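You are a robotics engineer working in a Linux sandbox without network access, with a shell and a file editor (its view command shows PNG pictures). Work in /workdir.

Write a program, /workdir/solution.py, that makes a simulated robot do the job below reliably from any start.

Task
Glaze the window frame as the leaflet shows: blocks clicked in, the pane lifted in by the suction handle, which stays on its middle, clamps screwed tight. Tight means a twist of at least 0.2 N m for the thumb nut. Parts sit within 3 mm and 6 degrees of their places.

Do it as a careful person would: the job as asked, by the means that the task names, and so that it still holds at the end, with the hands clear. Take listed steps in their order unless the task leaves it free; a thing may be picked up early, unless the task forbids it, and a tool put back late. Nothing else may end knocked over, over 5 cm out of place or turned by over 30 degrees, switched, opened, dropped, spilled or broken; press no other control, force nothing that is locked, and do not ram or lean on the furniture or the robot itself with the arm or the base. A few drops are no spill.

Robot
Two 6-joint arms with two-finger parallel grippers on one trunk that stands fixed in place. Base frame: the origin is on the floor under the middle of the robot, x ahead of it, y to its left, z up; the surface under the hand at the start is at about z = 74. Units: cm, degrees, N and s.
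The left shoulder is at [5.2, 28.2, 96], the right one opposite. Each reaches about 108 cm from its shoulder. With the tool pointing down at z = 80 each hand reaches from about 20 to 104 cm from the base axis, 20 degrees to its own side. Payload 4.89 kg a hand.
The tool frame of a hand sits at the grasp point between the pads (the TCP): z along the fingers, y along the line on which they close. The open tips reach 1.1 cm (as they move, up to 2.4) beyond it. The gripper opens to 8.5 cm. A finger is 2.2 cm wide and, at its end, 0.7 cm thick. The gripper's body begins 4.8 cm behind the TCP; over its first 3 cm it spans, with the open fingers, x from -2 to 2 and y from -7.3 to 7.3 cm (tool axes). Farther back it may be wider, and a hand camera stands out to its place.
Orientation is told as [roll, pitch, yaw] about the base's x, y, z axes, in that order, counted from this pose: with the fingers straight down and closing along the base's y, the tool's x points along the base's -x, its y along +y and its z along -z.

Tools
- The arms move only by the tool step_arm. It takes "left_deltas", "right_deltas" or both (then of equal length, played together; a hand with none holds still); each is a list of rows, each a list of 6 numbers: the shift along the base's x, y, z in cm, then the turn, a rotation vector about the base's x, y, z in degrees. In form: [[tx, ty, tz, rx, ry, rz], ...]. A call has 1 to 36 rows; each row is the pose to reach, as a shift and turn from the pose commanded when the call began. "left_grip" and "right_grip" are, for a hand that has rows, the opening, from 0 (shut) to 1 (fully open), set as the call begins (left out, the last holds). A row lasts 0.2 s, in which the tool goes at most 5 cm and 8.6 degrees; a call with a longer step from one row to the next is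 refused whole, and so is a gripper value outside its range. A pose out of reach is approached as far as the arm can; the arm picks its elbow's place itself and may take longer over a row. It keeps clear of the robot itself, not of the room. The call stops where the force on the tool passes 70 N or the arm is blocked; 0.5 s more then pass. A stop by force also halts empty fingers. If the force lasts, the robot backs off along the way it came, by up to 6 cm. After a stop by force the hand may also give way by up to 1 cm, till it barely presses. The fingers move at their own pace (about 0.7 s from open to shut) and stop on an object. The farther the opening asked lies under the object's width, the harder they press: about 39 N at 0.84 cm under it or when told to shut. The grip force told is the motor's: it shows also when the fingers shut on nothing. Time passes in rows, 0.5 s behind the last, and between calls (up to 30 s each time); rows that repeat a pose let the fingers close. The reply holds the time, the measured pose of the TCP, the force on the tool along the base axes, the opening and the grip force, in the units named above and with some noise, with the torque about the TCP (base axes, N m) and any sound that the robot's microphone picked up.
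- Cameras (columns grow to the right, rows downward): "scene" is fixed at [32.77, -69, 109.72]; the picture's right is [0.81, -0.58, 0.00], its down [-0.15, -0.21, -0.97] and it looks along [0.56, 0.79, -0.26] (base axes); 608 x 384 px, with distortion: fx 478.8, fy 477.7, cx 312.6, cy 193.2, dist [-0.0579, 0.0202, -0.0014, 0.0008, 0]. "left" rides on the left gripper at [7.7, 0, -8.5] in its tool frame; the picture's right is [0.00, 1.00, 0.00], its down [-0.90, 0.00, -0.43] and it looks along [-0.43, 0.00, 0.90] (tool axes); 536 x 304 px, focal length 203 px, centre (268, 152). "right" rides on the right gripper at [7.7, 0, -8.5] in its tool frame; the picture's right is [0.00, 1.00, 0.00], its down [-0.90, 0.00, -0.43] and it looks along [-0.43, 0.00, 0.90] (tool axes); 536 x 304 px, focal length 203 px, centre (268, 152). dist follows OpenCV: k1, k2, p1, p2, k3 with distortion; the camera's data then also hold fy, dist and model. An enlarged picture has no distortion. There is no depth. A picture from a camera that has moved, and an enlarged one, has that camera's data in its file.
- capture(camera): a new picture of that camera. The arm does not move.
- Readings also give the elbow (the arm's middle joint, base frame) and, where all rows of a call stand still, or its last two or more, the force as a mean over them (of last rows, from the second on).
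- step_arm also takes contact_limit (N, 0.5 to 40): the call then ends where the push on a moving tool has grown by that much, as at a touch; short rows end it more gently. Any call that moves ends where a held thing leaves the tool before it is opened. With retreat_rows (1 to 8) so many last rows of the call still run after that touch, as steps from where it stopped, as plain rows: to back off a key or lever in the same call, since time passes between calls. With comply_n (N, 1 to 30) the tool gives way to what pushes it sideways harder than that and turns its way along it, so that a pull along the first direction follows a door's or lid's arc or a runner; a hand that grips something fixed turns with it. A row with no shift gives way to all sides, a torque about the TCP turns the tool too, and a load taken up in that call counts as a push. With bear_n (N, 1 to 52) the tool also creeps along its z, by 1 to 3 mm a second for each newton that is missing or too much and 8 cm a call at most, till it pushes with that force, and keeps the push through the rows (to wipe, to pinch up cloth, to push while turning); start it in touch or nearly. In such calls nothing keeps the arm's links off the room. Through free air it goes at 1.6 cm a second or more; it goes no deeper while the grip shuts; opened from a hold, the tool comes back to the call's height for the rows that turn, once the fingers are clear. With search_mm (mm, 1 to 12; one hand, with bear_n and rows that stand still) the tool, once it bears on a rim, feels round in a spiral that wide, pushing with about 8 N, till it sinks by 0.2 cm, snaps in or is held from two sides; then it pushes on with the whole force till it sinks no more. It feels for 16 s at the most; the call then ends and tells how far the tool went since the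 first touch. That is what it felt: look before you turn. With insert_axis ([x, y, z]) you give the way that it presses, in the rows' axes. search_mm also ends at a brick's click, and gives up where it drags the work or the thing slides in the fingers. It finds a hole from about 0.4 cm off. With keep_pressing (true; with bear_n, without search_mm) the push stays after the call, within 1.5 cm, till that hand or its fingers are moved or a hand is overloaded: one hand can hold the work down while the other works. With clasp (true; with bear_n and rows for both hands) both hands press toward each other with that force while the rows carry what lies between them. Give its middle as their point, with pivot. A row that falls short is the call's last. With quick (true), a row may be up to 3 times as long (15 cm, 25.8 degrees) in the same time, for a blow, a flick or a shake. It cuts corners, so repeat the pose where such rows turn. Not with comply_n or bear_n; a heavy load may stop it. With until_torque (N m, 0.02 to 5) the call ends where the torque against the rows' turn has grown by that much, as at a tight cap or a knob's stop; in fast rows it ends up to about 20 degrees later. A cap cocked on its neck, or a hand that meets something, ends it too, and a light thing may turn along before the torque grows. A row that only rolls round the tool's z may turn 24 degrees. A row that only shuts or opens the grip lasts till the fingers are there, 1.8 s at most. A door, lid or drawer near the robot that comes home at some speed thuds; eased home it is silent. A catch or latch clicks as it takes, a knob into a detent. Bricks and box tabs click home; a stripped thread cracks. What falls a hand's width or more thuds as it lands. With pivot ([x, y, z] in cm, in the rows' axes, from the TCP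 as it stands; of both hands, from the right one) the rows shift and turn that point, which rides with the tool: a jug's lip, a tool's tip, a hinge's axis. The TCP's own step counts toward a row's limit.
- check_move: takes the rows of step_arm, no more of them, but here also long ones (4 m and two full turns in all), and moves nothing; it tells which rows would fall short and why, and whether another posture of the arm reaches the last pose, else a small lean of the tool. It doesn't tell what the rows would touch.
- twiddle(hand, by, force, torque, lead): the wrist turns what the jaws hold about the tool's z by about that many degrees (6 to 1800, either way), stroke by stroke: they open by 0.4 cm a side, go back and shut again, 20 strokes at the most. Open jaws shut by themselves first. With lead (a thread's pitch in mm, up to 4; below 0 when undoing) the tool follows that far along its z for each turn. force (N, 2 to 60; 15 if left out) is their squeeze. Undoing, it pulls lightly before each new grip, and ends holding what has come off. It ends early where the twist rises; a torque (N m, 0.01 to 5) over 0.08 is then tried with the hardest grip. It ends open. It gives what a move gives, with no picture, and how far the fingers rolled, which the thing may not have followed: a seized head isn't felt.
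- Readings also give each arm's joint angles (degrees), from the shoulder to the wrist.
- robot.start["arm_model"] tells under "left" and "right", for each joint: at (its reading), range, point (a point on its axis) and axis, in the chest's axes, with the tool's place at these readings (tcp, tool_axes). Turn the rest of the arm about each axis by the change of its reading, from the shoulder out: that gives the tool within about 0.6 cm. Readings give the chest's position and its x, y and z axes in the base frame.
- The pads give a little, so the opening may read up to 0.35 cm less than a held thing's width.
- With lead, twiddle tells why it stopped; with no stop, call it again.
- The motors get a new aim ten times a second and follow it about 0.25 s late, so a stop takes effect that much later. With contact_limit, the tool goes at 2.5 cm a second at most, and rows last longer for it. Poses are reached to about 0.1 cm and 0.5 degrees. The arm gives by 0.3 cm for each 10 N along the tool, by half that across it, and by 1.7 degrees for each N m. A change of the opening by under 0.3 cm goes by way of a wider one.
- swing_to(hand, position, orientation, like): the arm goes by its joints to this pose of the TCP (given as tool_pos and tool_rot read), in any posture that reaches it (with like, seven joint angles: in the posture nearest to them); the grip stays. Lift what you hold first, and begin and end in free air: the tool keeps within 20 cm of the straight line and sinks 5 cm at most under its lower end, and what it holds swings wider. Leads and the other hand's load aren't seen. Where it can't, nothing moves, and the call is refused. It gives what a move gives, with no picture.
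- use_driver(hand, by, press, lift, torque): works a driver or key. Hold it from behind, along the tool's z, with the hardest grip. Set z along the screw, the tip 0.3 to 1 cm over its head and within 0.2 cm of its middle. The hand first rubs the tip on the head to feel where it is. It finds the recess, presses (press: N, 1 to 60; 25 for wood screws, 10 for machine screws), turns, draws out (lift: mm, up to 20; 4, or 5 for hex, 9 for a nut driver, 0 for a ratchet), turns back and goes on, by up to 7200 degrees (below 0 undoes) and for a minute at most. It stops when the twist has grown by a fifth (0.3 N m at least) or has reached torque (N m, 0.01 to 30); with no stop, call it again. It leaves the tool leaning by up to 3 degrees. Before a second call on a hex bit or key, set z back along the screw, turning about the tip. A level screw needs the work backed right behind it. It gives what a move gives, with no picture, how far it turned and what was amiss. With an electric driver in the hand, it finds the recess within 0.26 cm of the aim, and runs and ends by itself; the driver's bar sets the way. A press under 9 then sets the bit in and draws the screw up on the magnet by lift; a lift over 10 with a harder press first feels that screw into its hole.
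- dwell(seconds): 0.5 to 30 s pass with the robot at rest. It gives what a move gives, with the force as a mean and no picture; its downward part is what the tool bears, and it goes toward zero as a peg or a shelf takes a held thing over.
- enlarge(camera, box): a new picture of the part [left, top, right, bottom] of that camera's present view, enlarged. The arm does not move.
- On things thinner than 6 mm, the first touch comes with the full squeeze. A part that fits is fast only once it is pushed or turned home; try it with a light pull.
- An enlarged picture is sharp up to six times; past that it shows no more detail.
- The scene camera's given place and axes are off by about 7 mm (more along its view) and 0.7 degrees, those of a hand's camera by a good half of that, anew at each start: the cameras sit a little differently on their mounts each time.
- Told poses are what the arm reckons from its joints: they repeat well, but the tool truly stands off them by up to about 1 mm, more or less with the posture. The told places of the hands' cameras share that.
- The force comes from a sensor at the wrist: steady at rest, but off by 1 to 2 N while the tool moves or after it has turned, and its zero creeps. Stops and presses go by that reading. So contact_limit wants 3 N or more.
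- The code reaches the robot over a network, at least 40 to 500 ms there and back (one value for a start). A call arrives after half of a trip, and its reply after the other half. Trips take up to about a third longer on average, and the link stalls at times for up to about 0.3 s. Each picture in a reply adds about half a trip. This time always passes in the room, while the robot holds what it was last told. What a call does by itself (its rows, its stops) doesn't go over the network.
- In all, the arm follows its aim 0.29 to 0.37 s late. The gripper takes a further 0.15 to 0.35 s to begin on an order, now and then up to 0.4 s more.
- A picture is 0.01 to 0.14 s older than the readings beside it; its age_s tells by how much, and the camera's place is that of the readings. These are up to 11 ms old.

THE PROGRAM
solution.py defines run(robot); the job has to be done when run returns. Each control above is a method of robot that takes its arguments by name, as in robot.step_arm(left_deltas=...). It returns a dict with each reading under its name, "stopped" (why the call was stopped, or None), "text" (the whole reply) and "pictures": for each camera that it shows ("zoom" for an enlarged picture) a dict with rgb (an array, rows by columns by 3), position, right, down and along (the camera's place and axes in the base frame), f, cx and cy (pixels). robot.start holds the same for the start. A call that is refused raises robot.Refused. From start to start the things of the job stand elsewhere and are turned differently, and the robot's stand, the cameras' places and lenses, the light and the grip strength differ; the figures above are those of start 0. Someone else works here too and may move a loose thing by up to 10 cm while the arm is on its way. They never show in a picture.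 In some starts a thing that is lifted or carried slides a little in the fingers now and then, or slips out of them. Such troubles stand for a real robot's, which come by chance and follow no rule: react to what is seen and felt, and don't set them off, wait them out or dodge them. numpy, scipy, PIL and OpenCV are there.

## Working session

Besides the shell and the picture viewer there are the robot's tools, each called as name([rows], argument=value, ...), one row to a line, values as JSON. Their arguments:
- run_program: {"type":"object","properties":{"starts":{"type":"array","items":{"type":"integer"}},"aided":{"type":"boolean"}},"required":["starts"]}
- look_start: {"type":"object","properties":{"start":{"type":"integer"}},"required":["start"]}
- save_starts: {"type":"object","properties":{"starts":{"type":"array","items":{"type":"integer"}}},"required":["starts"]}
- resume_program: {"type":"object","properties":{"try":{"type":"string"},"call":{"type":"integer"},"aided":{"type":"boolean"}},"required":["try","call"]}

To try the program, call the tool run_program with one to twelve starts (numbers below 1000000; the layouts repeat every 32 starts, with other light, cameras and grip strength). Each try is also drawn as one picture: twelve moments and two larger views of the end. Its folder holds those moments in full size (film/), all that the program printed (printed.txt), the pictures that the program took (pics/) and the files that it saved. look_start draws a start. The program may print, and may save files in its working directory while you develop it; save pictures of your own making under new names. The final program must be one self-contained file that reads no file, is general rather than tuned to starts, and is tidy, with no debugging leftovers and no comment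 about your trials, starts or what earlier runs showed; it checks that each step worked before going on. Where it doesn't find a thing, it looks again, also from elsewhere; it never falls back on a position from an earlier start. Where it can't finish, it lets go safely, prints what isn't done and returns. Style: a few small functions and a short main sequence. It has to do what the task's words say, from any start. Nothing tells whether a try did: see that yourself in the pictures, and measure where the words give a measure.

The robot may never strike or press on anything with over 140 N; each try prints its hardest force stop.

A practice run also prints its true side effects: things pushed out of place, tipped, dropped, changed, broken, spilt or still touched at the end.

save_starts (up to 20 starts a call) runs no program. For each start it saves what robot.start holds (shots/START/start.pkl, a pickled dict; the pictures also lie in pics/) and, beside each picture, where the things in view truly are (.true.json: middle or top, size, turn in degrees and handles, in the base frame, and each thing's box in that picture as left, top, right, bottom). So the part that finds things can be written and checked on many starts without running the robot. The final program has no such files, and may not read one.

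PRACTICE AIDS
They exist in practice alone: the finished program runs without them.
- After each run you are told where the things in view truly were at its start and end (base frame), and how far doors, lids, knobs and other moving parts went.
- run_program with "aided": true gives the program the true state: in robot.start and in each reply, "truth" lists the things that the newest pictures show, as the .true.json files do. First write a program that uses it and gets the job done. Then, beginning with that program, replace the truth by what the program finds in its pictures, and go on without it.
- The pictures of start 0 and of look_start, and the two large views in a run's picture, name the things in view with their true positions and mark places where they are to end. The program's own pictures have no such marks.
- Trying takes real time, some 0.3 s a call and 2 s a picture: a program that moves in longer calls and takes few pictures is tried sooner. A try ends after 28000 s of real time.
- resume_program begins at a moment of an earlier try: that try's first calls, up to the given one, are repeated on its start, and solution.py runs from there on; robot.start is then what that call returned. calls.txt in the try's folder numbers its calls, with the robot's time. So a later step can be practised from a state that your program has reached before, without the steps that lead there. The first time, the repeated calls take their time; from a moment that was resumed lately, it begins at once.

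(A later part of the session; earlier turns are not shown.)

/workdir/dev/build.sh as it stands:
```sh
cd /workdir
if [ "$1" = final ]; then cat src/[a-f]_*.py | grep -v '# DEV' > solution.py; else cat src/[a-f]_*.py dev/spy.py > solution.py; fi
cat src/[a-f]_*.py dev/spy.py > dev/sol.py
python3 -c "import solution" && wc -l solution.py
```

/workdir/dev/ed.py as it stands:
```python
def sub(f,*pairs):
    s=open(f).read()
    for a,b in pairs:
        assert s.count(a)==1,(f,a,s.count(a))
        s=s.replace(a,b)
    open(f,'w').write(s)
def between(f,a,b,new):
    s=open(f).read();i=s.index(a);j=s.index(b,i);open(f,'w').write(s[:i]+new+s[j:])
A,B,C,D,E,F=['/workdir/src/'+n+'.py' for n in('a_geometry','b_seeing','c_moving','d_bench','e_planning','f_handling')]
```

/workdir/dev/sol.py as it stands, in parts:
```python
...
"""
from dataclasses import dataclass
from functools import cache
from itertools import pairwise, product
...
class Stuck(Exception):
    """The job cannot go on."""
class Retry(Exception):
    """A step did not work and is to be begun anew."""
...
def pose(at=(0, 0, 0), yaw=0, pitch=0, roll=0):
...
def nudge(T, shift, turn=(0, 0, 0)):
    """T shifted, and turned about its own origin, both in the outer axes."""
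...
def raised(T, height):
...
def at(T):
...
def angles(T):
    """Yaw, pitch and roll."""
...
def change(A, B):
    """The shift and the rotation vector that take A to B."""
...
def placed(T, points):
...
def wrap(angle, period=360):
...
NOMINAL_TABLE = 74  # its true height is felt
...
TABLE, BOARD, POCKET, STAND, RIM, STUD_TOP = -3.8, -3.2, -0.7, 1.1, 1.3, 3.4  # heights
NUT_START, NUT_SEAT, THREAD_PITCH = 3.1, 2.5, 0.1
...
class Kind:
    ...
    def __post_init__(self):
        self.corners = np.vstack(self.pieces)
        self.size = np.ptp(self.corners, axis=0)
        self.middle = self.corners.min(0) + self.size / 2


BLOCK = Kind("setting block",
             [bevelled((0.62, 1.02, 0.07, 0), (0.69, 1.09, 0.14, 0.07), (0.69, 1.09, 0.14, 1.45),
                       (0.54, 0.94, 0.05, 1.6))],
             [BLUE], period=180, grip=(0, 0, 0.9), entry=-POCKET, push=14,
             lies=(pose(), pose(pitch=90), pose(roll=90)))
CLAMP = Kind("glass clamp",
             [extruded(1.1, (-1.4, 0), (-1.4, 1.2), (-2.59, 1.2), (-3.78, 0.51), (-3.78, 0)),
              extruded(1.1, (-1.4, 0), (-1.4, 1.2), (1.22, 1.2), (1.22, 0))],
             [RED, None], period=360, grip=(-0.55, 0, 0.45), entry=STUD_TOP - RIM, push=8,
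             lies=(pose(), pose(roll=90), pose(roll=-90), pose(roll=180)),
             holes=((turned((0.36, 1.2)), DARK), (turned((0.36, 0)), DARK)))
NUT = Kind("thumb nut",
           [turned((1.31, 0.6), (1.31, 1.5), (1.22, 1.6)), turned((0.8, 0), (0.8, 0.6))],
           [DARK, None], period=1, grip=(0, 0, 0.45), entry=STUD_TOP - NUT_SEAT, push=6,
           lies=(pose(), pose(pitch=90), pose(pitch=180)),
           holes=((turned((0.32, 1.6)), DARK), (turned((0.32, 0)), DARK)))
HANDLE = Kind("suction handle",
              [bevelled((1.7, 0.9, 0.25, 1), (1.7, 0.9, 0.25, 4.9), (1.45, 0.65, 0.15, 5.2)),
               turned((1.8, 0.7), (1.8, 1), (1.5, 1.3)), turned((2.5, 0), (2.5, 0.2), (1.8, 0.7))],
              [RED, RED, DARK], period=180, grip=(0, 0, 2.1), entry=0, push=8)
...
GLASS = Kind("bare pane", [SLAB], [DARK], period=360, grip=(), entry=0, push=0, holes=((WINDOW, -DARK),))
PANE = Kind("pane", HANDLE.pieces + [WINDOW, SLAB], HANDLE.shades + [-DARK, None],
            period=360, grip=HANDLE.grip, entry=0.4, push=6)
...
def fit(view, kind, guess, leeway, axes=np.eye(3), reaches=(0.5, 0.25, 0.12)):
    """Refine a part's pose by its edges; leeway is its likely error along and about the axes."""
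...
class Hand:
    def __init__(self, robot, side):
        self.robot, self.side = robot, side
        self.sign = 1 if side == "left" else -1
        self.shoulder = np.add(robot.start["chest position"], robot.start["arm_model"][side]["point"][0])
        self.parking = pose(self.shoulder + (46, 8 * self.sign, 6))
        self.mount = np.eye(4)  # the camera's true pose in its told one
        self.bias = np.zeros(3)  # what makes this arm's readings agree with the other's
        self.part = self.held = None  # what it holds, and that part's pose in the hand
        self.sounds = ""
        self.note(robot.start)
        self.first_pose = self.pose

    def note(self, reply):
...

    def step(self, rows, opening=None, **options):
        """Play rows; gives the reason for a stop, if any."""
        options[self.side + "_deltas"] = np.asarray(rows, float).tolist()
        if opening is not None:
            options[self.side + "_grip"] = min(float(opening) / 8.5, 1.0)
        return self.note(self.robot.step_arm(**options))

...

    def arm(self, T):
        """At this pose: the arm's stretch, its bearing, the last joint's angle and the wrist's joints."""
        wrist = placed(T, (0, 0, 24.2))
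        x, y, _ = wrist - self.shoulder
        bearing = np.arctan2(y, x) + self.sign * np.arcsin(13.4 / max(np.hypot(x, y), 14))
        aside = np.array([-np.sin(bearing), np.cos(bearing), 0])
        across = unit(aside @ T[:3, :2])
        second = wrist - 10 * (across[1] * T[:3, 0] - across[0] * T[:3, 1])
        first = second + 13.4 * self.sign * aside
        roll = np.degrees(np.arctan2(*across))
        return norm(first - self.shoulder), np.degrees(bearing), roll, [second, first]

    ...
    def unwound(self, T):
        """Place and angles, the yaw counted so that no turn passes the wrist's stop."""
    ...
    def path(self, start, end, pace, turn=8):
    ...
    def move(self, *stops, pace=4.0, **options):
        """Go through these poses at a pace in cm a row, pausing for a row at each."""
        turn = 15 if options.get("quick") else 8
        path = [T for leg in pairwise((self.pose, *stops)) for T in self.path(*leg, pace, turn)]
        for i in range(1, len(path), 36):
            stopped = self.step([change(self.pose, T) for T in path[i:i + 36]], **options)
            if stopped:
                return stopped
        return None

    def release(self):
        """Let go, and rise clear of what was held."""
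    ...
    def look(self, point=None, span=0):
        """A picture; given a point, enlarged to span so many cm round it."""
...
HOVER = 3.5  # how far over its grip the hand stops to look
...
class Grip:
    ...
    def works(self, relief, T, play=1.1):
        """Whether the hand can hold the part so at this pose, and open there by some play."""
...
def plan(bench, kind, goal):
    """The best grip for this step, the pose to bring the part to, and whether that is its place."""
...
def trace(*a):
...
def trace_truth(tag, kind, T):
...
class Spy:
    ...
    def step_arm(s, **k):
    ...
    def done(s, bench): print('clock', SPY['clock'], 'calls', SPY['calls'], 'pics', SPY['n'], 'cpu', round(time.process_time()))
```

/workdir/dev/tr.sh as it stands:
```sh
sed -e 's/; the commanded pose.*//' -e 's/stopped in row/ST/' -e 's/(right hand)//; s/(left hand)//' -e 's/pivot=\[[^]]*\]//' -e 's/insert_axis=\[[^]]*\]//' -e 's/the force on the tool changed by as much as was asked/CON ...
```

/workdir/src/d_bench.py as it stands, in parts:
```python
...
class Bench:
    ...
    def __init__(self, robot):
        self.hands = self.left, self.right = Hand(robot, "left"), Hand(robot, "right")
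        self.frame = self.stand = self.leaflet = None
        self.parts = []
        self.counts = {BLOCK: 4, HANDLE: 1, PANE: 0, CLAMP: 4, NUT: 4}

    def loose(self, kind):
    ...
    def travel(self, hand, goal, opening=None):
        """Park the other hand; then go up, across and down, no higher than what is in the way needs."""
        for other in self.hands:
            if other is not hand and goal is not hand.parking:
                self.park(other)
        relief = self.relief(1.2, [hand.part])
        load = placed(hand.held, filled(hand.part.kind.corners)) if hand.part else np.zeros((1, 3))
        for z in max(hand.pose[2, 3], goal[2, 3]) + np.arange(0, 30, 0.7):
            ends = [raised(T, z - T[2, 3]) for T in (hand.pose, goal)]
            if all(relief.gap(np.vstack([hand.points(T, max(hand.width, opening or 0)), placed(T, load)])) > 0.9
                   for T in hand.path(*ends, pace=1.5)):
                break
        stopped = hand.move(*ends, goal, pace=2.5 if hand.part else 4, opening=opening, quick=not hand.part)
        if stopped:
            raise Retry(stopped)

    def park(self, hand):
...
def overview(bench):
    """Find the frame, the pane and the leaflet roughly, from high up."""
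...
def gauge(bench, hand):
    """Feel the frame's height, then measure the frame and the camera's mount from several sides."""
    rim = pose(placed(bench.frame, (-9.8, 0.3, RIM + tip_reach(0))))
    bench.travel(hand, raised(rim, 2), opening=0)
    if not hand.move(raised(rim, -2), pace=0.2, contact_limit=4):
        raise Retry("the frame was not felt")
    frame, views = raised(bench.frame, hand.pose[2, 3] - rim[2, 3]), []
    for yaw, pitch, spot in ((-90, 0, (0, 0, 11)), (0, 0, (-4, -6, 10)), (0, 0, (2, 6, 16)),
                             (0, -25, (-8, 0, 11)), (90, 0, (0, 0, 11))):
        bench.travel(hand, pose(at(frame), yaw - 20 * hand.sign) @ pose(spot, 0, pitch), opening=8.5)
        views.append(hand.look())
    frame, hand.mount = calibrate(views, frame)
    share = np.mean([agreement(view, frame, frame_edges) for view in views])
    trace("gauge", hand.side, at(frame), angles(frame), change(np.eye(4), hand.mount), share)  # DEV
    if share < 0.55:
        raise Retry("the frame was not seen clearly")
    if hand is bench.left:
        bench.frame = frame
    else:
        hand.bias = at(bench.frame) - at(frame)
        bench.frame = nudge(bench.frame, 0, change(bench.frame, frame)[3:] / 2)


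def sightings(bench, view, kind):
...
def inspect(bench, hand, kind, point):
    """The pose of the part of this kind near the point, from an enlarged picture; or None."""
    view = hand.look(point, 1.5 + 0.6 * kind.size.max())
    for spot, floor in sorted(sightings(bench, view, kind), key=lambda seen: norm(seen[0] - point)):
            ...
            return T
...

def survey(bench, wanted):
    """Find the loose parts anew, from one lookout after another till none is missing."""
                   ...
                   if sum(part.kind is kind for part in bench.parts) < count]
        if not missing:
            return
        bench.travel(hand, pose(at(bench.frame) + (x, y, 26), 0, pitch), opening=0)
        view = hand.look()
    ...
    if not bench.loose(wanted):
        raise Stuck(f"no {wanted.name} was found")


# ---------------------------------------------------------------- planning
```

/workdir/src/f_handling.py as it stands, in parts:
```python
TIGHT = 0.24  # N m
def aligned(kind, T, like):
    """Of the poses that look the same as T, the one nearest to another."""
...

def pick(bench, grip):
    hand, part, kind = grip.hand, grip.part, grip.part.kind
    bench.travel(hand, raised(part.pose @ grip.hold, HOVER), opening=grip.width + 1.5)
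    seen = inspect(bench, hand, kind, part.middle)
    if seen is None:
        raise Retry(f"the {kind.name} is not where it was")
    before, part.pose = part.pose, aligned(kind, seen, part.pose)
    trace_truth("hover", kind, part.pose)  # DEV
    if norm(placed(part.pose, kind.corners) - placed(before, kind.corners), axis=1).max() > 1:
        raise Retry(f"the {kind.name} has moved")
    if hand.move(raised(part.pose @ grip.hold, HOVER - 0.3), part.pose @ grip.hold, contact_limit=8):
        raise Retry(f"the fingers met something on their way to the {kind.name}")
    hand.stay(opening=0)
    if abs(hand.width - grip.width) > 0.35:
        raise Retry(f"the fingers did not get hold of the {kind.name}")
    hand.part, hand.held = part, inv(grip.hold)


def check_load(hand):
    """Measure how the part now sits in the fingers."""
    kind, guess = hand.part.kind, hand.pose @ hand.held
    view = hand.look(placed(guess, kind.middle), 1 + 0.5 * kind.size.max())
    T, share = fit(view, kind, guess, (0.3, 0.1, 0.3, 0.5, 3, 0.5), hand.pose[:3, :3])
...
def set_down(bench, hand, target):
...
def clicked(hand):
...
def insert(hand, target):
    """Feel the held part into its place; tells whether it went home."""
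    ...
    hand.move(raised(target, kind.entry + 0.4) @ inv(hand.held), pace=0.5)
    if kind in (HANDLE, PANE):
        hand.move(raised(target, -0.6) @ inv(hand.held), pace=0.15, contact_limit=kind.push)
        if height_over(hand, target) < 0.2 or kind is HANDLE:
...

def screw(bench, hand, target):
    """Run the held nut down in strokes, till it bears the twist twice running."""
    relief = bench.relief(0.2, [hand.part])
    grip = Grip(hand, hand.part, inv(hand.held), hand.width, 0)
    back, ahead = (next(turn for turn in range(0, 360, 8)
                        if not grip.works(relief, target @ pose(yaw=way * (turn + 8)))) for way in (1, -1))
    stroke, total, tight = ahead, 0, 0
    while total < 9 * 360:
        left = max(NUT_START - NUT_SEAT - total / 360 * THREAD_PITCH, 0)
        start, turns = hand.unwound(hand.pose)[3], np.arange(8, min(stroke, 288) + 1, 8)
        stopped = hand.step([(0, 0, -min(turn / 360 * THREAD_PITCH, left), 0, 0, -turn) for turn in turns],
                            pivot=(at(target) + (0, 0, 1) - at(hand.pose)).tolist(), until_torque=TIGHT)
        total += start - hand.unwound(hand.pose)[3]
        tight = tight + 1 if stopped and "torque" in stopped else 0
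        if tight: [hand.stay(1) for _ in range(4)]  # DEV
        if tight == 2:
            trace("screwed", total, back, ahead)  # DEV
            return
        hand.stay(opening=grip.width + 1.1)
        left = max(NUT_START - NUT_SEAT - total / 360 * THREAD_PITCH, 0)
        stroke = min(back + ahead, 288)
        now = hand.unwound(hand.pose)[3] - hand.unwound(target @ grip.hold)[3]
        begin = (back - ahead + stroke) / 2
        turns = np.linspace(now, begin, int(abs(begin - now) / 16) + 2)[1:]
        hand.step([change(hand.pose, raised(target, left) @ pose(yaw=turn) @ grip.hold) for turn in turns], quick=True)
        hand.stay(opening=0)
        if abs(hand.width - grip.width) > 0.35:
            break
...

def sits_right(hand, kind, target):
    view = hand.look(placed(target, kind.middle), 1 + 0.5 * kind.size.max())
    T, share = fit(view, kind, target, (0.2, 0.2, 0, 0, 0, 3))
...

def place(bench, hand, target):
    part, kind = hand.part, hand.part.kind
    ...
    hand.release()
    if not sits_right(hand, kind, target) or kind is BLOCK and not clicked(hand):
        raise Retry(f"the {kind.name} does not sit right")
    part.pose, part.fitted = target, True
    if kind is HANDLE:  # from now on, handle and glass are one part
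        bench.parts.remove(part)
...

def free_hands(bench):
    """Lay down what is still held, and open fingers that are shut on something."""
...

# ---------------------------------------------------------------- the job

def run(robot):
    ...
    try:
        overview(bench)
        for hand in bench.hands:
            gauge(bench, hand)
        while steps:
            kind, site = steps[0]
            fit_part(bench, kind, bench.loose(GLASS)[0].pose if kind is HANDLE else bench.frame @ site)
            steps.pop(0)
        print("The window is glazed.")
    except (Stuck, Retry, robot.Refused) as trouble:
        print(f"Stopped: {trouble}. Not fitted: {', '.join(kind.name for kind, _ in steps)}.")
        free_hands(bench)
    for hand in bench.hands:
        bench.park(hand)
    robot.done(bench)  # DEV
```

View /workdir/tmp/m.png

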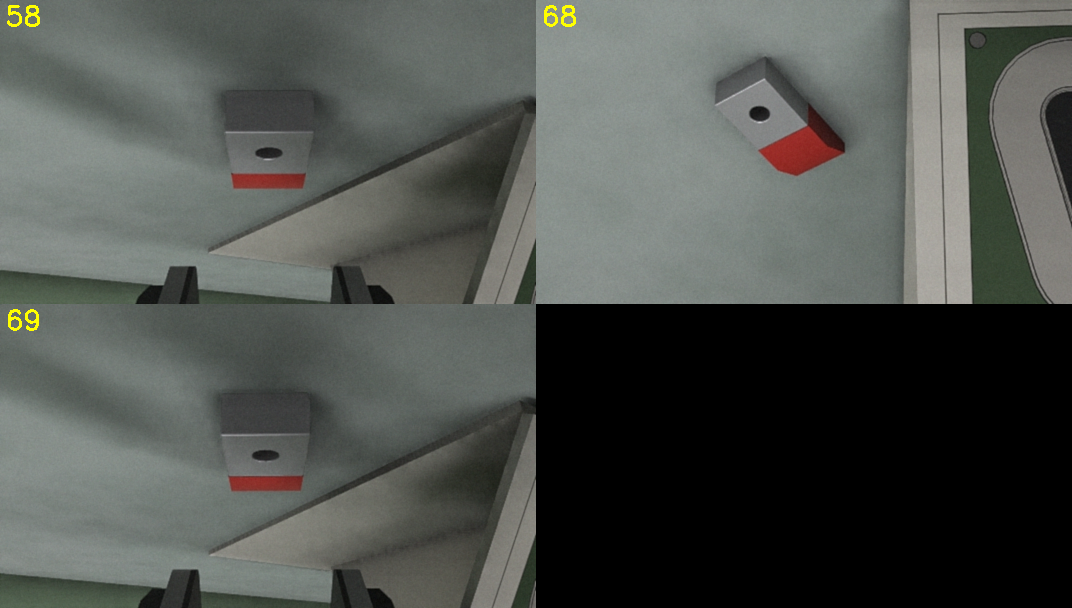

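```bash
cd /workdir && sh dev/tr.sh 013_start1 | grep -B2 -A7 "torque grew" | cut -c1-170; cat runs/013_start1/printed.txt
```

```text
[607s c278 p80]   . l [90.26,5.05,83.2] [-0.3,-4.7,29.8] F [0.4,-0.2,0.3] T [0.04,0.05,0.01] w 3.67 0.2 n=7 
[608s c279 p80]   . l [90.09,5.5,83.26] [0.5,-4.5,29.9] F [-8.4,9.5,4.1] T [0.16,0.14,0.04] w 2.64 32.5 n=1 left_grip=0.0 
[611s c280 p80]   . l [90.37,5.46,83.24] [0.3,-4.5,-36.6] F [0.3,-0.1,1.5] T [0.0,-0.26,-0.14] w 2.55 32.8  ut=0.24 n=13 ST 10 : the torque grew by the amount asked
[612s c281 p80]   . l [90.37,5.46,83.23] [0.3,-4.5,-36.4] F [-0.1,1.8,0.2] T [-0.08,-0.27,0.12] w 2.55 32.5 n=1 
[613s c282 p80]   . l [90.37,5.46,83.23] [0.3,-4.5,-36.4] F [-1.4,0.3,0.0] T [-0.19,-0.12,0.09] w 2.55 33.0 n=1 
[614s c283 p80]   . l [90.37,5.46,83.23] [0.2,-4.5,-36.5] F [-1.5,0.7,0.5] T [-0.17,-0.27,0.07] w 2.55 33.0 n=1 
[615s c284 p80]   . l [90.37,5.46,83.23] [0.2,-4.5,-36.5] F [-2.6,-0.3,0.0] T [-0.19,-0.23,0.08] w 2.55 32.8 n=1 
[616s c285 p80]   . l [90.37,5.46,83.22] [0.2,-4.5,-36.5] F [-2.6,0.2,0.1] T [-0.03,-0.38,0.05] w 3.67 0.0 n=1 left_grip=0.43 
[618s c286 p80]   . l [90.07,5.54,83.19] [-0.2,-4.1,30.1] F [-0.5,0.1,-0.5] T [-0.02,-0.06,0.0] w 3.67 0.0 n=5 
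[620s c287 p80]   . l [90.07,5.55,83.21] [-0.2,-4.1,30.0] F [0.0,-0.1,0.4] T [0.0,-0.01,-0.01] w 2.6 32.8 n=1 left_grip=0.0 
[621s c288 p80]   . l [90.06,5.56,83.21] [-0.2,-4.1,22.3] F [-1.3,0.8,0.4] T [-0.08,-0.05,-0.2] w 2.55 32.6  ut=0.24 n=13 ST 3 : the torque grew by the amount asked
[622s c289 p80]   . l [90.06,5.56,83.21] [-0.2,-4.0,22.6] F [0.1,-0.5,0.6] T [0.06,-0.12,-0.11] w 2.55 32.9 n=1 
[623s c290 p80]   . l [90.06,5.56,83.21] [-0.1,-4.0,22.6] F [-2.1,1.5,0.9] T [-0.09,0.0,-0.04] w 2.55 33.0 n=1 
[624s c291 p80]   . l [90.06,5.56,83.21] [-0.1,-4.0,22.6] F [-2.8,1.5,1.5] T [-0.14,0.04,0.01] w 2.55 33.2 n=1 
[625s c292 p80]   . l [90.07,5.56,83.21] [-0.1,-4.0,22.7] F [-2.7,0.4,2.1] T [-0.24,-0.03,0.01] w 2.55 32.6 n=1 
[625s c292 p80] screwed 2153.3 0 104
[626s c293 p80]   . l [90.07,5.57,83.21] [-0.2,-4.0,22.7] F [0.0,0.6,0.6] T [-0.09,0.0,0.0] w 3.67 0.0 n=1 left_grip=0.43 
[627s c294 p80]   . l [90.08,5.54,86.67] [-0.2,-4.0,22.7] F [-0.6,0.5,0.1] T [-0.07,-0.08,0.0] w 3.67 0.0 n=2 
--
[827s c375 p83]   . r [90.72,-3.25,83.41] [0.3,-10.0,79.6] F [-0.1,0.2,0.5] T [-0.06,0.0,0.01] w 3.76 0.0 n=7 
[828s c376 p83]   . r [90.27,-2.97,83.42] [1.0,-10.0,79.6] F [-13.6,3.1,2.0] T [0.08,0.23,0.02] w 2.55 33.4 n=1 right_grip=0.0 
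[831s c377 p83]   . r [90.32,-2.99,83.4] [0.6,-9.8,18.8] F [-0.4,0.1,-2.1] T [-0.11,-0.2,-0.15] w 2.55 32.8  ut=0.24 n=14 ST 9 : the torque grew by the amount asked
[832s c378 p83]   . r [90.32,-2.99,83.4] [0.6,-9.9,19.0] F [0.9,1.4,-2.0] T [-0.31,-0.22,0.0] w 2.55 32.6 n=1 
[833s c379 p83]   . r [90.32,-2.99,83.4] [0.6,-9.9,19.0] F [0.6,1.3,-2.1] T [-0.07,-0.16,0.02] w 2.55 32.6 n=1 
[834s c380 p83]   . r [90.32,-2.99,83.4] [0.6,-9.9,19.0] F [0.2,0.7,-1.9] T [0.02,-0.14,0.03] w 2.55 33.1 n=1 
[835s c381 p83]   . r [90.32,-2.99,83.39] [0.7,-9.9,19.1] F [0.8,2.0,-2.1] T [0.07,-0.16,0.06] w 2.55 32.4 n=1 
[836s c382 p83]   . r [90.32,-3.0,83.4] [0.7,-9.9,19.1] F [-1.6,0.3,-2.2] T [-0.1,-0.27,0.03] w 3.76 0.1 n=1 right_grip=0.44 
[838s c383 p83]   . r [90.16,-3.12,83.31] [0.2,-9.4,80.1] F [-0.1,0.4,0.1] T [-0.07,-0.03,-0.01] w 3.76 0.1 n=4 
[839s c384 p83]   . r [90.19,-3.12,83.35] [0.2,-9.4,80.0] F [2.2,0.7,-0.1] T [-0.07,-0.06,-0.01] w 2.55 32.8 n=1 right_grip=0.0 
[840s c385 p83]   . r [90.18,-3.09,83.34] [0.1,-9.4,76.4] F [-0.9,0.2,0.8] T [-0.01,0.06,-0.19] w 2.55 32.6  ut=0.24 n=14 ST 2 : the torque grew by the amount asked
[841s c386 p83]   . r [90.18,-3.09,83.34] [0.2,-9.5,76.7] F [1.3,1.3,-0.1] T [0.08,0.16,-0.08] w 2.55 32.9 n=1 
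[842s c387 p83]   . r [90.18,-3.09,83.34] [0.2,-9.5,76.8] F [1.6,1.1,-0.3] T [0.08,0.16,-0.04] w 2.55 32.4 n=1 
[843s c388 p83]   . r [90.18,-3.09,83.34] [0.2,-9.5,76.8] F [-1.1,0.3,0.6] T [0.0,0.08,0.0] w 2.55 32.5 n=1 
[844s c389 p83]   . r [90.18,-3.09,83.34] [0.1,-9.5,76.8] F [0.8,0.7,0.3] T [0.06,0.11,-0.01] w 2.55 32.2 n=1 
[844s c389 p83] screwed 2077.2 0 112
[845s c390 p83]   . r [90.19,-3.1,83.35] [0.2,-9.5,76.8] F [0.1,0.1,-0.2] T [-0.01,0.02,0.01] w 3.67 0.1 n=1 right_grip=0.43 
[846s c391 p83]   . r [90.21,-3.08,86.78] [0.2,-9.5,76.8] F [-0.2,-0.3,-0.4] T [0.04,-0.02,0.0] w 3.67 0.1 n=2 
--
[932s c411 p86]   . r [70.87,5.64,83.48] [0.0,-0.9,169.2] F [0.5,-0.3,0.0] T [0.04,0.07,0.0] w 3.61 0.0 n=19 
[933s c412 p86]   . r [70.86,5.61,83.49] [0.1,-0.9,169.3] F [0.0,-1.7,0.0] T [-0.07,0.05,0.0] w 2.6 32.1 n=1 right_grip=0.0 
[944s c413 p86]   . r [70.83,5.65,83.38] [-0.1,-1.0,-96.9] F [-4.3,-2.0,-8.1] T [-0.06,-0.54,0.23] w 2.6 33.1  ut=0.24 n=36 ST 34 : the torque grew by the amount asked
[944s c414 p86]   . r [70.83,5.65,83.38] [-0.1,-1.0,-97.0] F [-3.8,-1.3,-8.5] T [-0.05,-0.53,0.25] w 2.6 32.5 n=1 
[945s c415 p86]   . r [70.83,5.65,83.38] [-0.1,-1.0,-97.0] F [-3.4,-1.2,-8.2] T [-0.07,-0.47,0.23] w 2.6 32.7 n=1 
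[946s c416 p86]   . r [70.83,5.65,83.38] [-0.1,-1.0,-97.0] F [-3.7,-1.4,-8.4] T [-0.05,-0.51,0.23] w 2.6 32.4 n=1 
[947s c417 p86]   . r [70.83,5.65,83.38] [-0.1,-1.0,-97.0] F [-3.6,-1.1,-8.5] T [-0.08,-0.49,0.23] w 2.6 32.6 n=1 
[949s c418 p86]   . r [70.83,5.65,83.38] [-0.1,-1.0,-97.0] F [-3.8,-1.5,-8.3] T [-0.03,-0.51,0.21] w 3.67 0.0 n=1 right_grip=0.43 
[953s c419 p86]   . r [70.88,5.66,83.38] [-0.2,-0.8,169.1] F [-0.1,0.2,0.2] T [-0.01,-0.03,0.02] w 3.67 0.0 n=17 
[954s c420 p86]   . r [70.88,5.59,83.4] [-0.1,-0.7,169.0] F [-0.9,-2.8,0.6] T [-0.02,-0.1,0.03] w 2.55 33.2 n=1 right_grip=0.0 
--
[1007s c431 p86]   . r [70.84,5.54,83.14] [-0.2,-0.9,169.0] F [-0.3,-0.3,0.2] T [0.05,-0.04,-0.02] w 3.67 0.0 n=18 
[1009s c432 p86]   . r [70.84,5.57,83.12] [-0.1,-0.9,169.1] F [-0.7,-0.6,1.0] T [0.16,-0.02,-0.02] w 2.6 33.1 n=1 right_grip=0.0 
[1016s c433 p86]   . r [70.81,5.61,83.03] [-0.1,-0.4,-8.9] F [-1.1,-0.9,-5.2] T [-0.02,-0.24,0.01] w 2.6 33.3  ut=0.24 n=36 ST 23 : the torque grew by the amount asked
[1017s c434 p86]   . r [70.81,5.61,83.03] [-0.1,-0.4,-8.6] F [-0.3,-1.3,-5.5] T [-0.07,-0.13,0.09] w 2.55 32.6 n=1 
[1018s c435 p86]   . r [70.81,5.61,83.03] [-0.1,-0.4,-8.6] F [-0.9,0.0,-5.3] T [-0.03,-0.3,0.13] w 2.55 32.9 n=1 
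[1019s c436 p86]   . r [70.81,5.61,83.03] [-0.1,-0.4,-8.5] F [-0.6,-0.1,-5.2] T [-0.09,-0.29,0.18] w 2.55 33.1 n=1 
[1020s c437 p86]   . r [70.81,5.61,83.03] [-0.1,-0.4,-8.5] F [0.6,0.0,-4.8] T [-0.17,-0.21,0.18] w 2.55 33.1 n=1 
[1021s c438 p86]   . r [70.81,5.61,83.03] [-0.1,-0.4,-8.5] F [-2.1,-0.1,-5.2] T [-0.13,-0.29,0.1] w 3.67 0.1 n=1 right_grip=0.43 
[1024s c439 p86]   . r [70.85,5.65,83.07] [0.0,-0.5,169.2] F [0.2,0.3,-0.3] T [-0.04,0.03,-0.01] w 3.67 0.0 n=12 
[1026s c440 p86]   . r [70.86,5.6,83.08] [0.1,-0.5,169.1] F [-1.2,-2.7,1.1] T [0.17,-0.04,0.02] w 2.6 32.8 n=1 right_grip=0.0 
[1027s c441 p86]   . r [70.83,5.6,83.07] [0.2,-0.6,157.6] F [-1.6,0.1,0.8] T [-0.08,-0.03,-0.22] w 2.55 32.9  ut=0.24 n=36 ST 3 : the torque grew by the amount asked
[1028s c442 p86]   . r [70.83,5.6,83.07] [0.1,-0.6,157.9] F [-2.8,1.1,0.9] T [-0.09,-0.03,-0.11] w 2.55 32.5 n=1 
[1029s c443 p86]   . r [70.83,5.6,83.08] [0.2,-0.6,157.9] F [-2.0,1.2,0.8] T [0.06,-0.03,-0.04] w 2.55 32.8 n=1 
[1030s c444 p86]   . r [70.83,5.6,83.07] [0.1,-0.7,158.0] F [-2.4,-0.2,1.2] T [0.18,-0.01,0.0] w 2.55 32.9 n=1 
[1031s c445 p86]   . r [70.83,5.6,83.07] [0.1,-0.7,158.0] F [-1.3,0.5,0.4] T [0.17,-0.05,-0.01] w 2.55 33.1 n=1 
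[1031s c445 p86] screwed 2184.2 0 320
[1032s c446 p86]   . r [70.84,5.59,83.08] [0.1,-0.7,158.0] F [0.3,0.4,0.0] T [-0.05,0.03,0.0] w 3.67 0.2 n=1 right_grip=0.43 
[1033s c447 p86]   . r [70.82,5.57,86.56] [0.1,-0.7,158.0] F [0.3,-0.2,-0.3] T [0.01,0.03,0.0] w 3.67 0.0 n=2 
--
[1108s c467 p89]   . r [70.73,-4.92,83.51] [0.1,-1.0,164.3] F [-0.1,-0.1,0.2] T [0.01,0.0,-0.01] w 3.61 0.0 n=19 
[1109s c468 p89]   . r [70.74,-4.99,83.53] [0.0,-1.0,163.7] F [0.0,0.7,0.9] T [-0.07,0.0,0.02] w 2.6 32.6 n=1 right_grip=0.0 
[1121s c469 p89]   . r [70.74,-5.1,83.42] [0.3,-1.0,-124.4] F [-3.5,-2.2,-9.0] T [-0.06,-0.47,0.18] w 2.55 33.1  ut=0.24 n=36 ST 36 : the torque grew by the amount asked
[1122s c470 p89]   . r [70.74,-5.1,83.42] [0.3,-1.0,-124.3] F [-3.6,-1.8,-9.3] T [-0.02,-0.49,0.18] w 2.55 32.4 n=1 
[1123s c471 p89]   . r [70.74,-5.1,83.42] [0.3,-1.0,-124.3] F [-3.3,-1.7,-9.4] T [-0.04,-0.47,0.19] w 2.55 33.2 n=1 
[1124s c472 p89]   . r [70.74,-5.1,83.42] [0.3,-1.0,-124.3] F [-3.5,-1.6,-9.1] T [-0.04,-0.5,0.18] w 2.55 32.5 n=1 
[1125s c473 p89]   . r [70.74,-5.1,83.42] [0.3,-1.0,-124.3] F [-3.5,-1.4,-9.1] T [-0.07,-0.47,0.19] w 2.55 33.3 n=1 
[1126s c474 p89]   . r [70.74,-5.1,83.42] [0.3,-1.0,-124.3] F [-3.1,-1.4,-9.2] T [-0.06,-0.43,0.21] w 3.67 0.0 n=1 right_grip=0.43 
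[1131s c475 p89]   . r [70.8,-5.02,83.44] [-0.1,-1.2,164.1] F [0.0,-0.1,0.0] T [0.02,0.0,-0.01] w 3.67 0.0 n=19 
[1132s c476 p89]   . r [70.81,-5.0,83.43] [-0.1,-1.2,163.9] F [0.5,0.3,-0.4] T [0.06,0.04,-0.01] w 2.64 32.3 n=1 right_grip=0.0 
[1142s c477 p89]   . r [70.8,-5.0,83.36] [0.1,-1.0,-108.2] F [-3.5,-1.8,-8.3] T [-0.07,-0.43,0.19] w 2.6 32.8  ut=0.24 n=36 ST 36 : the torque grew by the amount asked
[1143s c478 p89]   . r [70.8,-5.0,83.36] [0.1,-1.0,-108.2] F [-3.3,-1.1,-8.0] T [-0.11,-0.46,0.19] w 2.6 32.6 n=1 
[1144s c479 p89]   . r [70.8,-5.0,83.36] [0.1,-1.0,-108.1] F [-3.3,-1.0,-8.3] T [-0.11,-0.48,0.19] w 2.6 32.7 n=1 
[1145s c480 p89]   . r [70.8,-5.0,83.36] [0.1,-1.0,-108.1] F [-3.4,-1.3,-8.1] T [-0.06,-0.49,0.2] w 2.6 33.0 n=1 
[1146s c481 p89]   . r [70.8,-5.0,83.36] [0.1,-1.0,-108.1] F [-3.4,-1.4,-8.3] T [-0.07,-0.48,0.21] w 2.6 32.0 n=1 
[1146s c481 p89] screwed 1424.2 0 320
[1147s c482 p89]   . r [70.8,-5.0,83.36] [0.1,-1.0,-108.1] F [-3.5,-1.4,-8.3] T [-0.06,-0.49,0.21] w 3.72 0.2 n=1 right_grip=0.44 
[1149s c483 p89]   . r [70.77,-5.02,86.83] [0.1,-1.0,-108.1] F [-2.8,-1.0,-8.8] T [-0.11,-0.39,0.21] w 3.72 0.1 n=2 
Beginning this step anew: the setting block is not where it was
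The window is glazed.
clock 1153.7 calls 485 pics 90 cpu 49
```

```bash
cd /workdir && ls runs/009_start13 runs/010_start13; wc -l runs/009_start13/printed.txt runs/010_start13/printed.txt; tail -45 runs/010_start13/printed.txt | cut -c1-200
```

```text
runs/009_start13:
calls.txt
data.pkl
film
film.png
pics
printed.txt
solution.py

runs/010_start13:
calls.txt
film
film.png
pics
printed.txt
solution.py
  42 runs/009_start13/printed.txt
  12 runs/010_start13/printed.txt
  54 total

open [0.09, 0.1, 0.07] 91.0
shut [0.3, 0.27, 0.05] [3.8, 0.7, -0.3] 91.0
52/-0.22/96  59/-0.13/103  64/-0.12/108  71/-0.01/115  77/-0.03/120  83/-0.02/127  89/-0.03/132  95/0.0/139  
open [0.01, -0.11, -0.05] 139.0
shut [0.02, -0.16, -0.04] [-1.6, -1.0, 0.7] 139.0
91/0.01/135  87/0.05/131  83/0.02/127  79/0.11/123  75/0.07/119  71/0.11/115  67/0.13/111  64/0.17/107  60/0.2/103  56/0.28/100  52/0.35/96  48/0.31/92  44/0.49/89  40/0.61/87  36/0.43/86  32/0.51/85 
open [0.01, 0.12, 0.05] 83.0
shut [-0.07, -0.05, 0.09] [1.2, 1.1, -1.1] 83.0
4/0.46/81  0/0.54/78  -4/0.42/78  -8/0.4/77  -12/0.25/77  -16/0.19/77  -21/0.09/74  -24/0.17/70  
open [-0.12, 0.17, -0.04] 70.0
shut [-0.12, 0.28, 0.02] [2.3, -0.2, -1.3] 70.0
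-21/-0.09/74  -18/-0.36/77  -14/-0.38/77  -9/-0.26/78  -6/-0.2/78  -1/0.07/78  2/-0.28/78  6/-0.43/80  10/-0.4/83  15/-0.09/88  19/-0.11/92  22/-0.52/95  26/-0.54/96  30/-0.44/97  34/-0.34/99  39/-0.2
```

```bash
cd /workdir && cat runs/010_start13/printed.txt; tail -50 runs/010_start13/solution.py; cat runs/009_start13/printed.txt | cut -c1-220 | tail -30
```

```text
open [0.09, 0.1, 0.07] 91.0
shut [0.3, 0.27, 0.05] [3.8, 0.7, -0.3] 91.0
52/-0.22/96  59/-0.13/103  64/-0.12/108  71/-0.01/115  77/-0.03/120  83/-0.02/127  89/-0.03/132  95/0.0/139  
open [0.01, -0.11, -0.05] 139.0
shut [0.02, -0.16, -0.04] [-1.6, -1.0, 0.7] 139.0
91/0.01/135  87/0.05/131  83/0.02/127  79/0.11/123  75/0.07/119  71/0.11/115  67/0.13/111  64/0.17/107  60/0.2/103  56/0.28/100  52/0.35/96  48/0.31/92  44/0.49/89  40/0.61/87  36/0.43/86  32/0.51/85  28/0.42/84  24/0.32/84  19/0.32/84  15/0.24/84  12/0.27/83  8/0.36/83  
open [0.01, 0.12, 0.05] 83.0
shut [-0.07, -0.05, 0.09] [1.2, 1.1, -1.1] 83.0
4/0.46/81  0/0.54/78  -4/0.42/78  -8/0.4/77  -12/0.25/77  -16/0.19/77  -21/0.09/74  -24/0.17/70  
open [-0.12, 0.17, -0.04] 70.0
shut [-0.12, 0.28, 0.02] [2.3, -0.2, -1.3] 70.0
-21/-0.09/74  -18/-0.36/77  -14/-0.38/77  -9/-0.26/78  -6/-0.2/78  -1/0.07/78  2/-0.28/78  6/-0.43/80  10/-0.4/83  15/-0.09/88  19/-0.11/92  22/-0.52/95  26/-0.54/96  30/-0.44/97  34/-0.34/99  39/-0.25/102          return s.step([np.r_[d,rv]*(i+1)/n for i in range(n)],grip,**k)
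import pickle
D=[]
STD=('clock','left_','right_','chest','left joints','right joints')
def say(A,tag):
    r=A.r;h=A.side
    extra=' | '.join(l for l in r['text'].split('\n') if not l.startswith(STD))
    extra=extra.replace("the force on the tool changed by as much as was asked; the commanded pose now lies on the row's line, as far along as the tool got",'CONTACT')
    extra=extra.replace('; the commanded pose is now the measured one','')
    print(tag,'t',r.get('clock'),r[h+'_tool_pos'],r[h+'_tool_rot'],'F',r[h+'_contact_force'],'T',r[h+'_ft_torque'],'w',r[h+'_width'],r[h+'_finger_force'],extra)
def snap(A,box=None,name=None):
    c=A.robot.capture(camera=A.side) if box is None else A.robot.enlarge(camera=A.side,box=box)
    pic=list(c['pictures'].values())[0]
    D.append(dict(pic=pic,r={k:v for k,v in A.r.items() if k not in('pictures','truth')},side=A.side,box=box,truth=c.get('truth')))
    pickle.dump(D,open('data.pkl','wb'))
    if name:
        T=[t for t in c['truth'] if name in t['name']]
        if T:
            t=min(T,key=lambda t:np.linalg.norm(np.array(t['centre'])-A.p)); print('   truth',{k:v for k,v in t.items() if k not in('name','size','box')}); return t
Z=[[0]*6]
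BOX=[179,140,357,241]
def stretch(side,p,R):
    z=R.apply([0,0,-1.]); s=1 if side=='left' else -1
    W=np.array(p)-24.2*z-[6,42*s,96]
    q=np.arctan2(W[1],W[0])+s*np.arcsin(13.4/np.hypot(*W[:2]))
    n=np.array([-np.sin(q),np.cos(q),0]); a=np.cross(z,n); a/=np.linalg.norm(a)
    return np.linalg.norm(W-10*a+s*13.4*n)
def E(yaw,lean): return Rot.from_euler('xyz',[0,-lean,yaw],degrees=True)
def run(robot):
    R=Arm(robot,'right')
    def off(a,th,d): return E(a,th).apply([0,0,d])
    a=46
    def yaw():
        c=robot.capture(camera='right')
        return min([t for t in c['truth'] if 'nut' in t['name']],key=lambda t:np.linalg.norm(np.array(t['centre'])-R.p))['yaw']
    def turn(d):
        nonlocal a
        r=R.step([[0,0,0,0,0,d]]*2,pivot=list(-off(a,25,1.9))); a+=d
        print(f"{r['right_tool_rot'][2]:.0f}/{r['right_ft_torque'][2]}/{yaw():.0f}",r.get('heard') or '',end=' ')
    def regrip():
        R.step(Z,.45);print('\nopen',R.r['right_ft_torque'],yaw());R.step(Z,0);print('shut',R.r['right_ft_torque'],R.r['right_contact_force'],yaw())
    regrip()
    for i in range(8): turn(6)
    regrip()
    for i in range(22): turn(-4)
    regrip()
    for i in range(8): turn(-4)
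    regrip()
    for i in range(16): turn(4)
    R.step(Z,.45)
66 67.1 -0.02 2.55 None None
62 63.4 0.22 2.55 None None
58 59.4 0.34 2.55 None None
54 55.5 0.48 2.55 None None
50 51.8 0.42 2.55 None None
46 47.8 0.52 2.55 None None
42 43.9 0.3 2.55 None None
38 39.4 0.38 2.59 None None
34 35.7 0.42 2.59 None None
30 31.5 0.12 2.63 None None
26 27.3 0.1 2.63 None None
22 23.3 0.12 2.63 None None
18 19.3 0.1 2.63 None None
14 15.2 0.21 2.59 None None
10 11.2 -0.06 2.59 None None
6 7.6 0.4 2.55 None None
2 4.1 0.31 2.55 None None
-2 0.0 0.44 2.55 None None
-6 -4.1 0.38 2.59 None None
-10 -8.3 0.34 2.59 None None
-14 -12.6 0.28 2.63 None None
-18 -16.4 0.16 2.63 None None
-22 -20.7 0.09 2.59 None None
-26 -24.6 0.12 2.59 None None
-30 -28.6 0.05 2.59 None None
-34 -32.3 0.23 2.59 None None
-38 -36.5 0.38 2.55 None None
   truth {'centre': [90.2, 0.6, 81.1], 'yaw': 66.0, 'tilt': 0, 'foot_top_z': [80.3, 81.9]}
open t 617.4 [89.77, 0.93, 82.93] [-0.2, -25.2, -36.5] F [1.2, 0.1, -2.3] T [-0.22, 0.15, -0.05] w 3.85 0.0 
dict_keys(['stopped', 'text', 'clock', 'left_tool_pos', 'left_tool_rot', 'left_contact_force', 'left_mean force', 'left_ft_torque', 'left_width', 'left_finger_force', 'left_joint angles', 'left_elbow', 'right_tool_pos', 
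```

```bash
cd /workdir && cat > dev/e20.py <<'EOF'
import sys;sys.path.insert(0,'dev')
from ed import *
sub(A,("from dataclasses import dataclass\n","from contextlib import suppress\nfrom dataclasses import dataclass\n"),
 ("entry=STUD_TOP - RIM, push=8","entry=STUD_TOP - RIM, push=6"))
sub(C,("        self.first_pose = self.pose\n","        self.first_pose = self.aim = self.pose  # the aim is the pose last commanded\n"))
between(C,"    def step(self, rows","    def arm(self",'''    def step(self, poses, opening=None, **options):
        """Play these poses as rows; gives the reason for a stop, if any."""
        options[self.side + "_deltas"] = [change(self.aim, T).tolist() for T in poses]
        if opening is not None:
            options[self.side + "_grip"] = min(float(opening) / 8.5, 1.0)
        stopped = self.note(self.robot.step_arm(**options))
        trace("  res", change(poses[-1], self.pose)) if not stopped else None  # DEV
        self.aim = self.pose if stopped or "bear_n" in options else poses[-1]
        return stopped

    def stay(self, rows=1, opening=None, **options):
        return self.step([self.aim] * rows, opening, **options)

''')
sub(C,("pairwise((self.pose, *stops))","pairwise((self.aim, *stops))"),
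 ("self.step([change(self.pose, T) for T in path[i:i + 36]], **options)","self.step(path[i:i + 36], **options)"))
sub(D,("""quick=not hand.part)
""","""quick=not hand.part)
        hand.aim = hand.pose  # so that the next move makes up for what this one missed
"""),
 ("        hand.bias = at(bench.frame) - at(frame)\n","        hand.bias = at(bench.frame) - at(frame)\n"))
between(F,"def pick(","def check_load",'''def pick(bench, grip):
    hand, part, kind = grip.hand, grip.part, grip.part.kind
    bench.travel(hand, raised(part.pose @ grip.hold, HOVER), opening=grip.width + 1.5)
    seen, share = fit(hand.look(part.middle, kind.span), kind, part.pose, (0.4, 0.4, 0, 0, 0, 5))
    trace("hover", change(part.pose, seen), share)  # DEV
    if share < 0.7:
        seen = inspect(bench, hand, kind, part.middle)
    if seen is None or norm(placed(seen, kind.middle) - part.middle) > 1:
        raise Retry(f"the {kind.name} is not where it was")
    before, part.pose = part.pose, aligned(kind, seen, part.pose)
    trace_truth("hover", kind, part.pose)  # DEV
    if norm(change(before, part.pose)[3:]) > 15:
        raise Retry(f"the {kind.name} does not lie as it did")
    if hand.move(raised(part.pose @ grip.hold, HOVER - 0.3), part.pose @ grip.hold, contact_limit=8):
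        raise Retry(f"the fingers met something on their way to the {kind.name}")
    hand.stay(opening=0)
    if abs(hand.width - grip.width) > 0.35:
        raise Retry(f"the fingers did not get hold of the {kind.name}")
    hand.part, hand.held = part, inv(grip.hold)


''')
sub(A,("        self.middle = self.corners.min(0) + self.size / 2\n","        self.middle = self.corners.min(0) + self.size / 2\n        self.span = 1.5 + 0.6 * self.size.max()  # of a picture that shows it whole\n"))
sub(D,("hand.look(point, 1.5 + 0.6 * kind.size.max())","hand.look(point, kind.span)"))
sub(F,("hand.look(placed(guess, kind.middle), 1 + 0.5 * kind.size.max())","hand.look(placed(guess, kind.middle), kind.span)"),
 ("hand.look(placed(target, kind.middle), 1 + 0.5 * kind.size.max())","hand.look(placed(target, kind.middle), kind.span)"),
 ("    if kind in (HANDLE, PANE):\n        hand.move(raised(target, -0.6)","    if kind in (HANDLE, PANE, CLAMP):\n        hand.move(raised(target, -0.6)"))
between(F,"def screw(","def sits_right",'''def screw(bench, hand, target):
    """Run the held nut down in strokes, till one of them meets the full twist at once."""
    grip, relief = Grip(hand, hand.part, inv(hand.held), hand.width, 0), bench.relief(0.2, [hand.part])
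    arc = next((turn for turn in range(64, 240, 8) if not grip.works(relief, target @ pose(yaw=-turn - 8))), 240)
    seat, hand.part = nudge(target, change(target, hand.pose @ hand.held)[:3] * (1, 1, 0)), None

    def holding(turn, total):
        height = max(NUT_START - NUT_SEAT - total / 360 * THREAD_PITCH, 0)
        return raised(seat, height) @ pose(yaw=-turn) @ grip.hold

    total = 0
    for _ in range(9 * 360 // arc):
        stopped = hand.step([holding(turn, total + turn) for turn in range(0, arc + 1, 8)], until_torque=TIGHT)
        turn = hand.unwound(holding(0, 0))[3] - hand.unwound(hand.pose)[3]
        total += turn
        if stopped and "torque" in stopped and turn < 20:
            trace("screwed", total, arc, turn)  # DEV
            return
        hand.stay(opening=grip.width + 1.1)
        hand.step([holding(back, total) for back in (*np.arange(turn, 0, -16), 0)], quick=True)
        hand.stay(opening=0)
        if abs(hand.width - grip.width) > 0.35:
            raise Retry("the nut came off its stud")
    raise Stuck("a nut does not come tight")


''')
between(F,"def free_hands(","# ------",'''def free_hand(bench, hand):
    """Lay back what is still held, or let go and rise."""
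    if hand.part and hand.width > 0.8:
        set_down(bench, hand, hand.part.pose)
    elif hand.pose[2, 3] < NOMINAL_TABLE + 20 or hand.part:
        hand.release()


def persist(bench, step, *arguments):
    """Take a step till it tells that it is done; after a mishap, the parts have to be found anew."""
    for _ in range(10):
        try:
            if bench.stale:
                for hand in bench.hands:
                    free_hand(bench, hand)
            if step(bench, *arguments):
                return
        except Retry as mishap:
            print(f"Beginning this step anew: {mishap}")
            trace("RETRY", mishap)  # DEV
            bench.stale = True
    raise Stuck("a step failed time and again")


def fit_part(bench, kind, site):
    """Bring a part of this kind to its site, or else nearer; tells whether it is fitted."""
    if bench.stale or not bench.loose(kind):
        survey(bench, kind)
    goal = bench.loose(GLASS)[0].pose if kind is HANDLE else bench.frame @ site
    grip, target, final = plan(bench, kind, goal)
    trace("PLAN", kind.name, grip.hand.side, at(grip.part.pose), angles(grip.part.pose @ grip.hold), at(target), angles(target @ grip.hold), final)  # DEV
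    pick(bench, grip)
    (place if final else set_down)(bench, grip.hand, target)
    return grip.part.fitted


''')
s=open(F).read();i=s.index("    try:\n        overview(bench)")
open(F,'w').write(s[:i]+'''    try:
        overview(bench)
        for hand in bench.hands:
            persist(bench, gauge, hand)
        while steps:
            persist(bench, fit_part, *steps[0])
            steps.pop(0)
        print("The window is glazed.")
    except (Stuck, robot.Refused) as trouble:
        print(f"Stopped: {trouble}. Not fitted: {', '.join(kind.name for kind, _ in steps)}.")
    for hand in bench.hands if bench.parts else ():
        with suppress(Retry, robot.Refused):
            free_hand(bench, hand)
        with suppress(Retry, robot.Refused):
            hand.release()
            bench.park(hand)
    robot.done(bench)  # DEV
''')
sub(D,("        self.parts = []\n","        self.parts = []\n        self.stale = False  # whether something went wrong since the last survey\n"),
 ("change(bench.frame, frame)[3:] / 2)\n","change(bench.frame, frame)[3:] / 2)\n    return True\n"),
 ("        if not missing:\n            return\n","        if not missing:\n            break\n"),
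 ("""was found")
""","""was found")
    bench.stale = False
"""))
between(F,"def sits_right","def place(",'''def sits_right(hand, part, target):
    """Whether the part is seen at its place; if it is seen beside it, that is noted as its pose."""
    kind = part.kind
    view = hand.look(placed(target, kind.middle), kind.span)
    part.pose, share = fit(view, kind, target, (0.2, 0.2, 0, 0, 0, 4))
    off = change(target, part.pose)
    trace("sits", kind.name, off, share, "free", change(target, fit(view, kind, target, (0.2, 0.2, 0.2, 2, 2, 4))[0]))  # DEV
    trace_truth("final", kind, target)  # DEV
    if share < 0.3:
        raise Retry(f"the {kind.name} is not seen at its place")
    return norm(off[:3]) < 0.3 and abs(wrap(off[5], kind.period)) < 4


''')
between(F,"    if not sits_right(hand, kind","    if kind is HANDLE:  # from",'''    part.fitted = sits_right(hand, part, target) or kind in (HANDLE, NUT)
    if kind is BLOCK:
        part.fitted = clicked(hand)
''')
EOF
python3 dev/e20.py && sh dev/build.sh && sed -n '/^def place/,/^def free_hand/p' src/f_handling.py
```

```text
1089 solution.py
def place(bench, hand, target):
    part, kind = hand.part, hand.part.kind
    for _ in range(3):
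        bench.travel(hand, raised(target, kind.entry + 1.2) @ inv(hand.held))
        if kind is HANDLE:
            target = aligned(HANDLE, sight_pane(bench, hand), target)
        check_load(hand)
        if insert(hand, target):
            break
    else:
        raise Retry(f"the {kind.name} did not go home")
    if kind is NUT:
        screw(bench, hand, target)
    hand.release()
    part.fitted = sits_right(hand, part, target) or kind in (HANDLE, NUT)
    if kind is BLOCK:
        part.fitted = clicked(hand)
    if kind is HANDLE:  # from now on, handle and glass are one part
        bench.parts.remove(part)
        bench.loose(GLASS)[0].kind = PANE
        bench.counts.update({HANDLE: 0, PANE: 1})


def free_hand(bench, hand):
```

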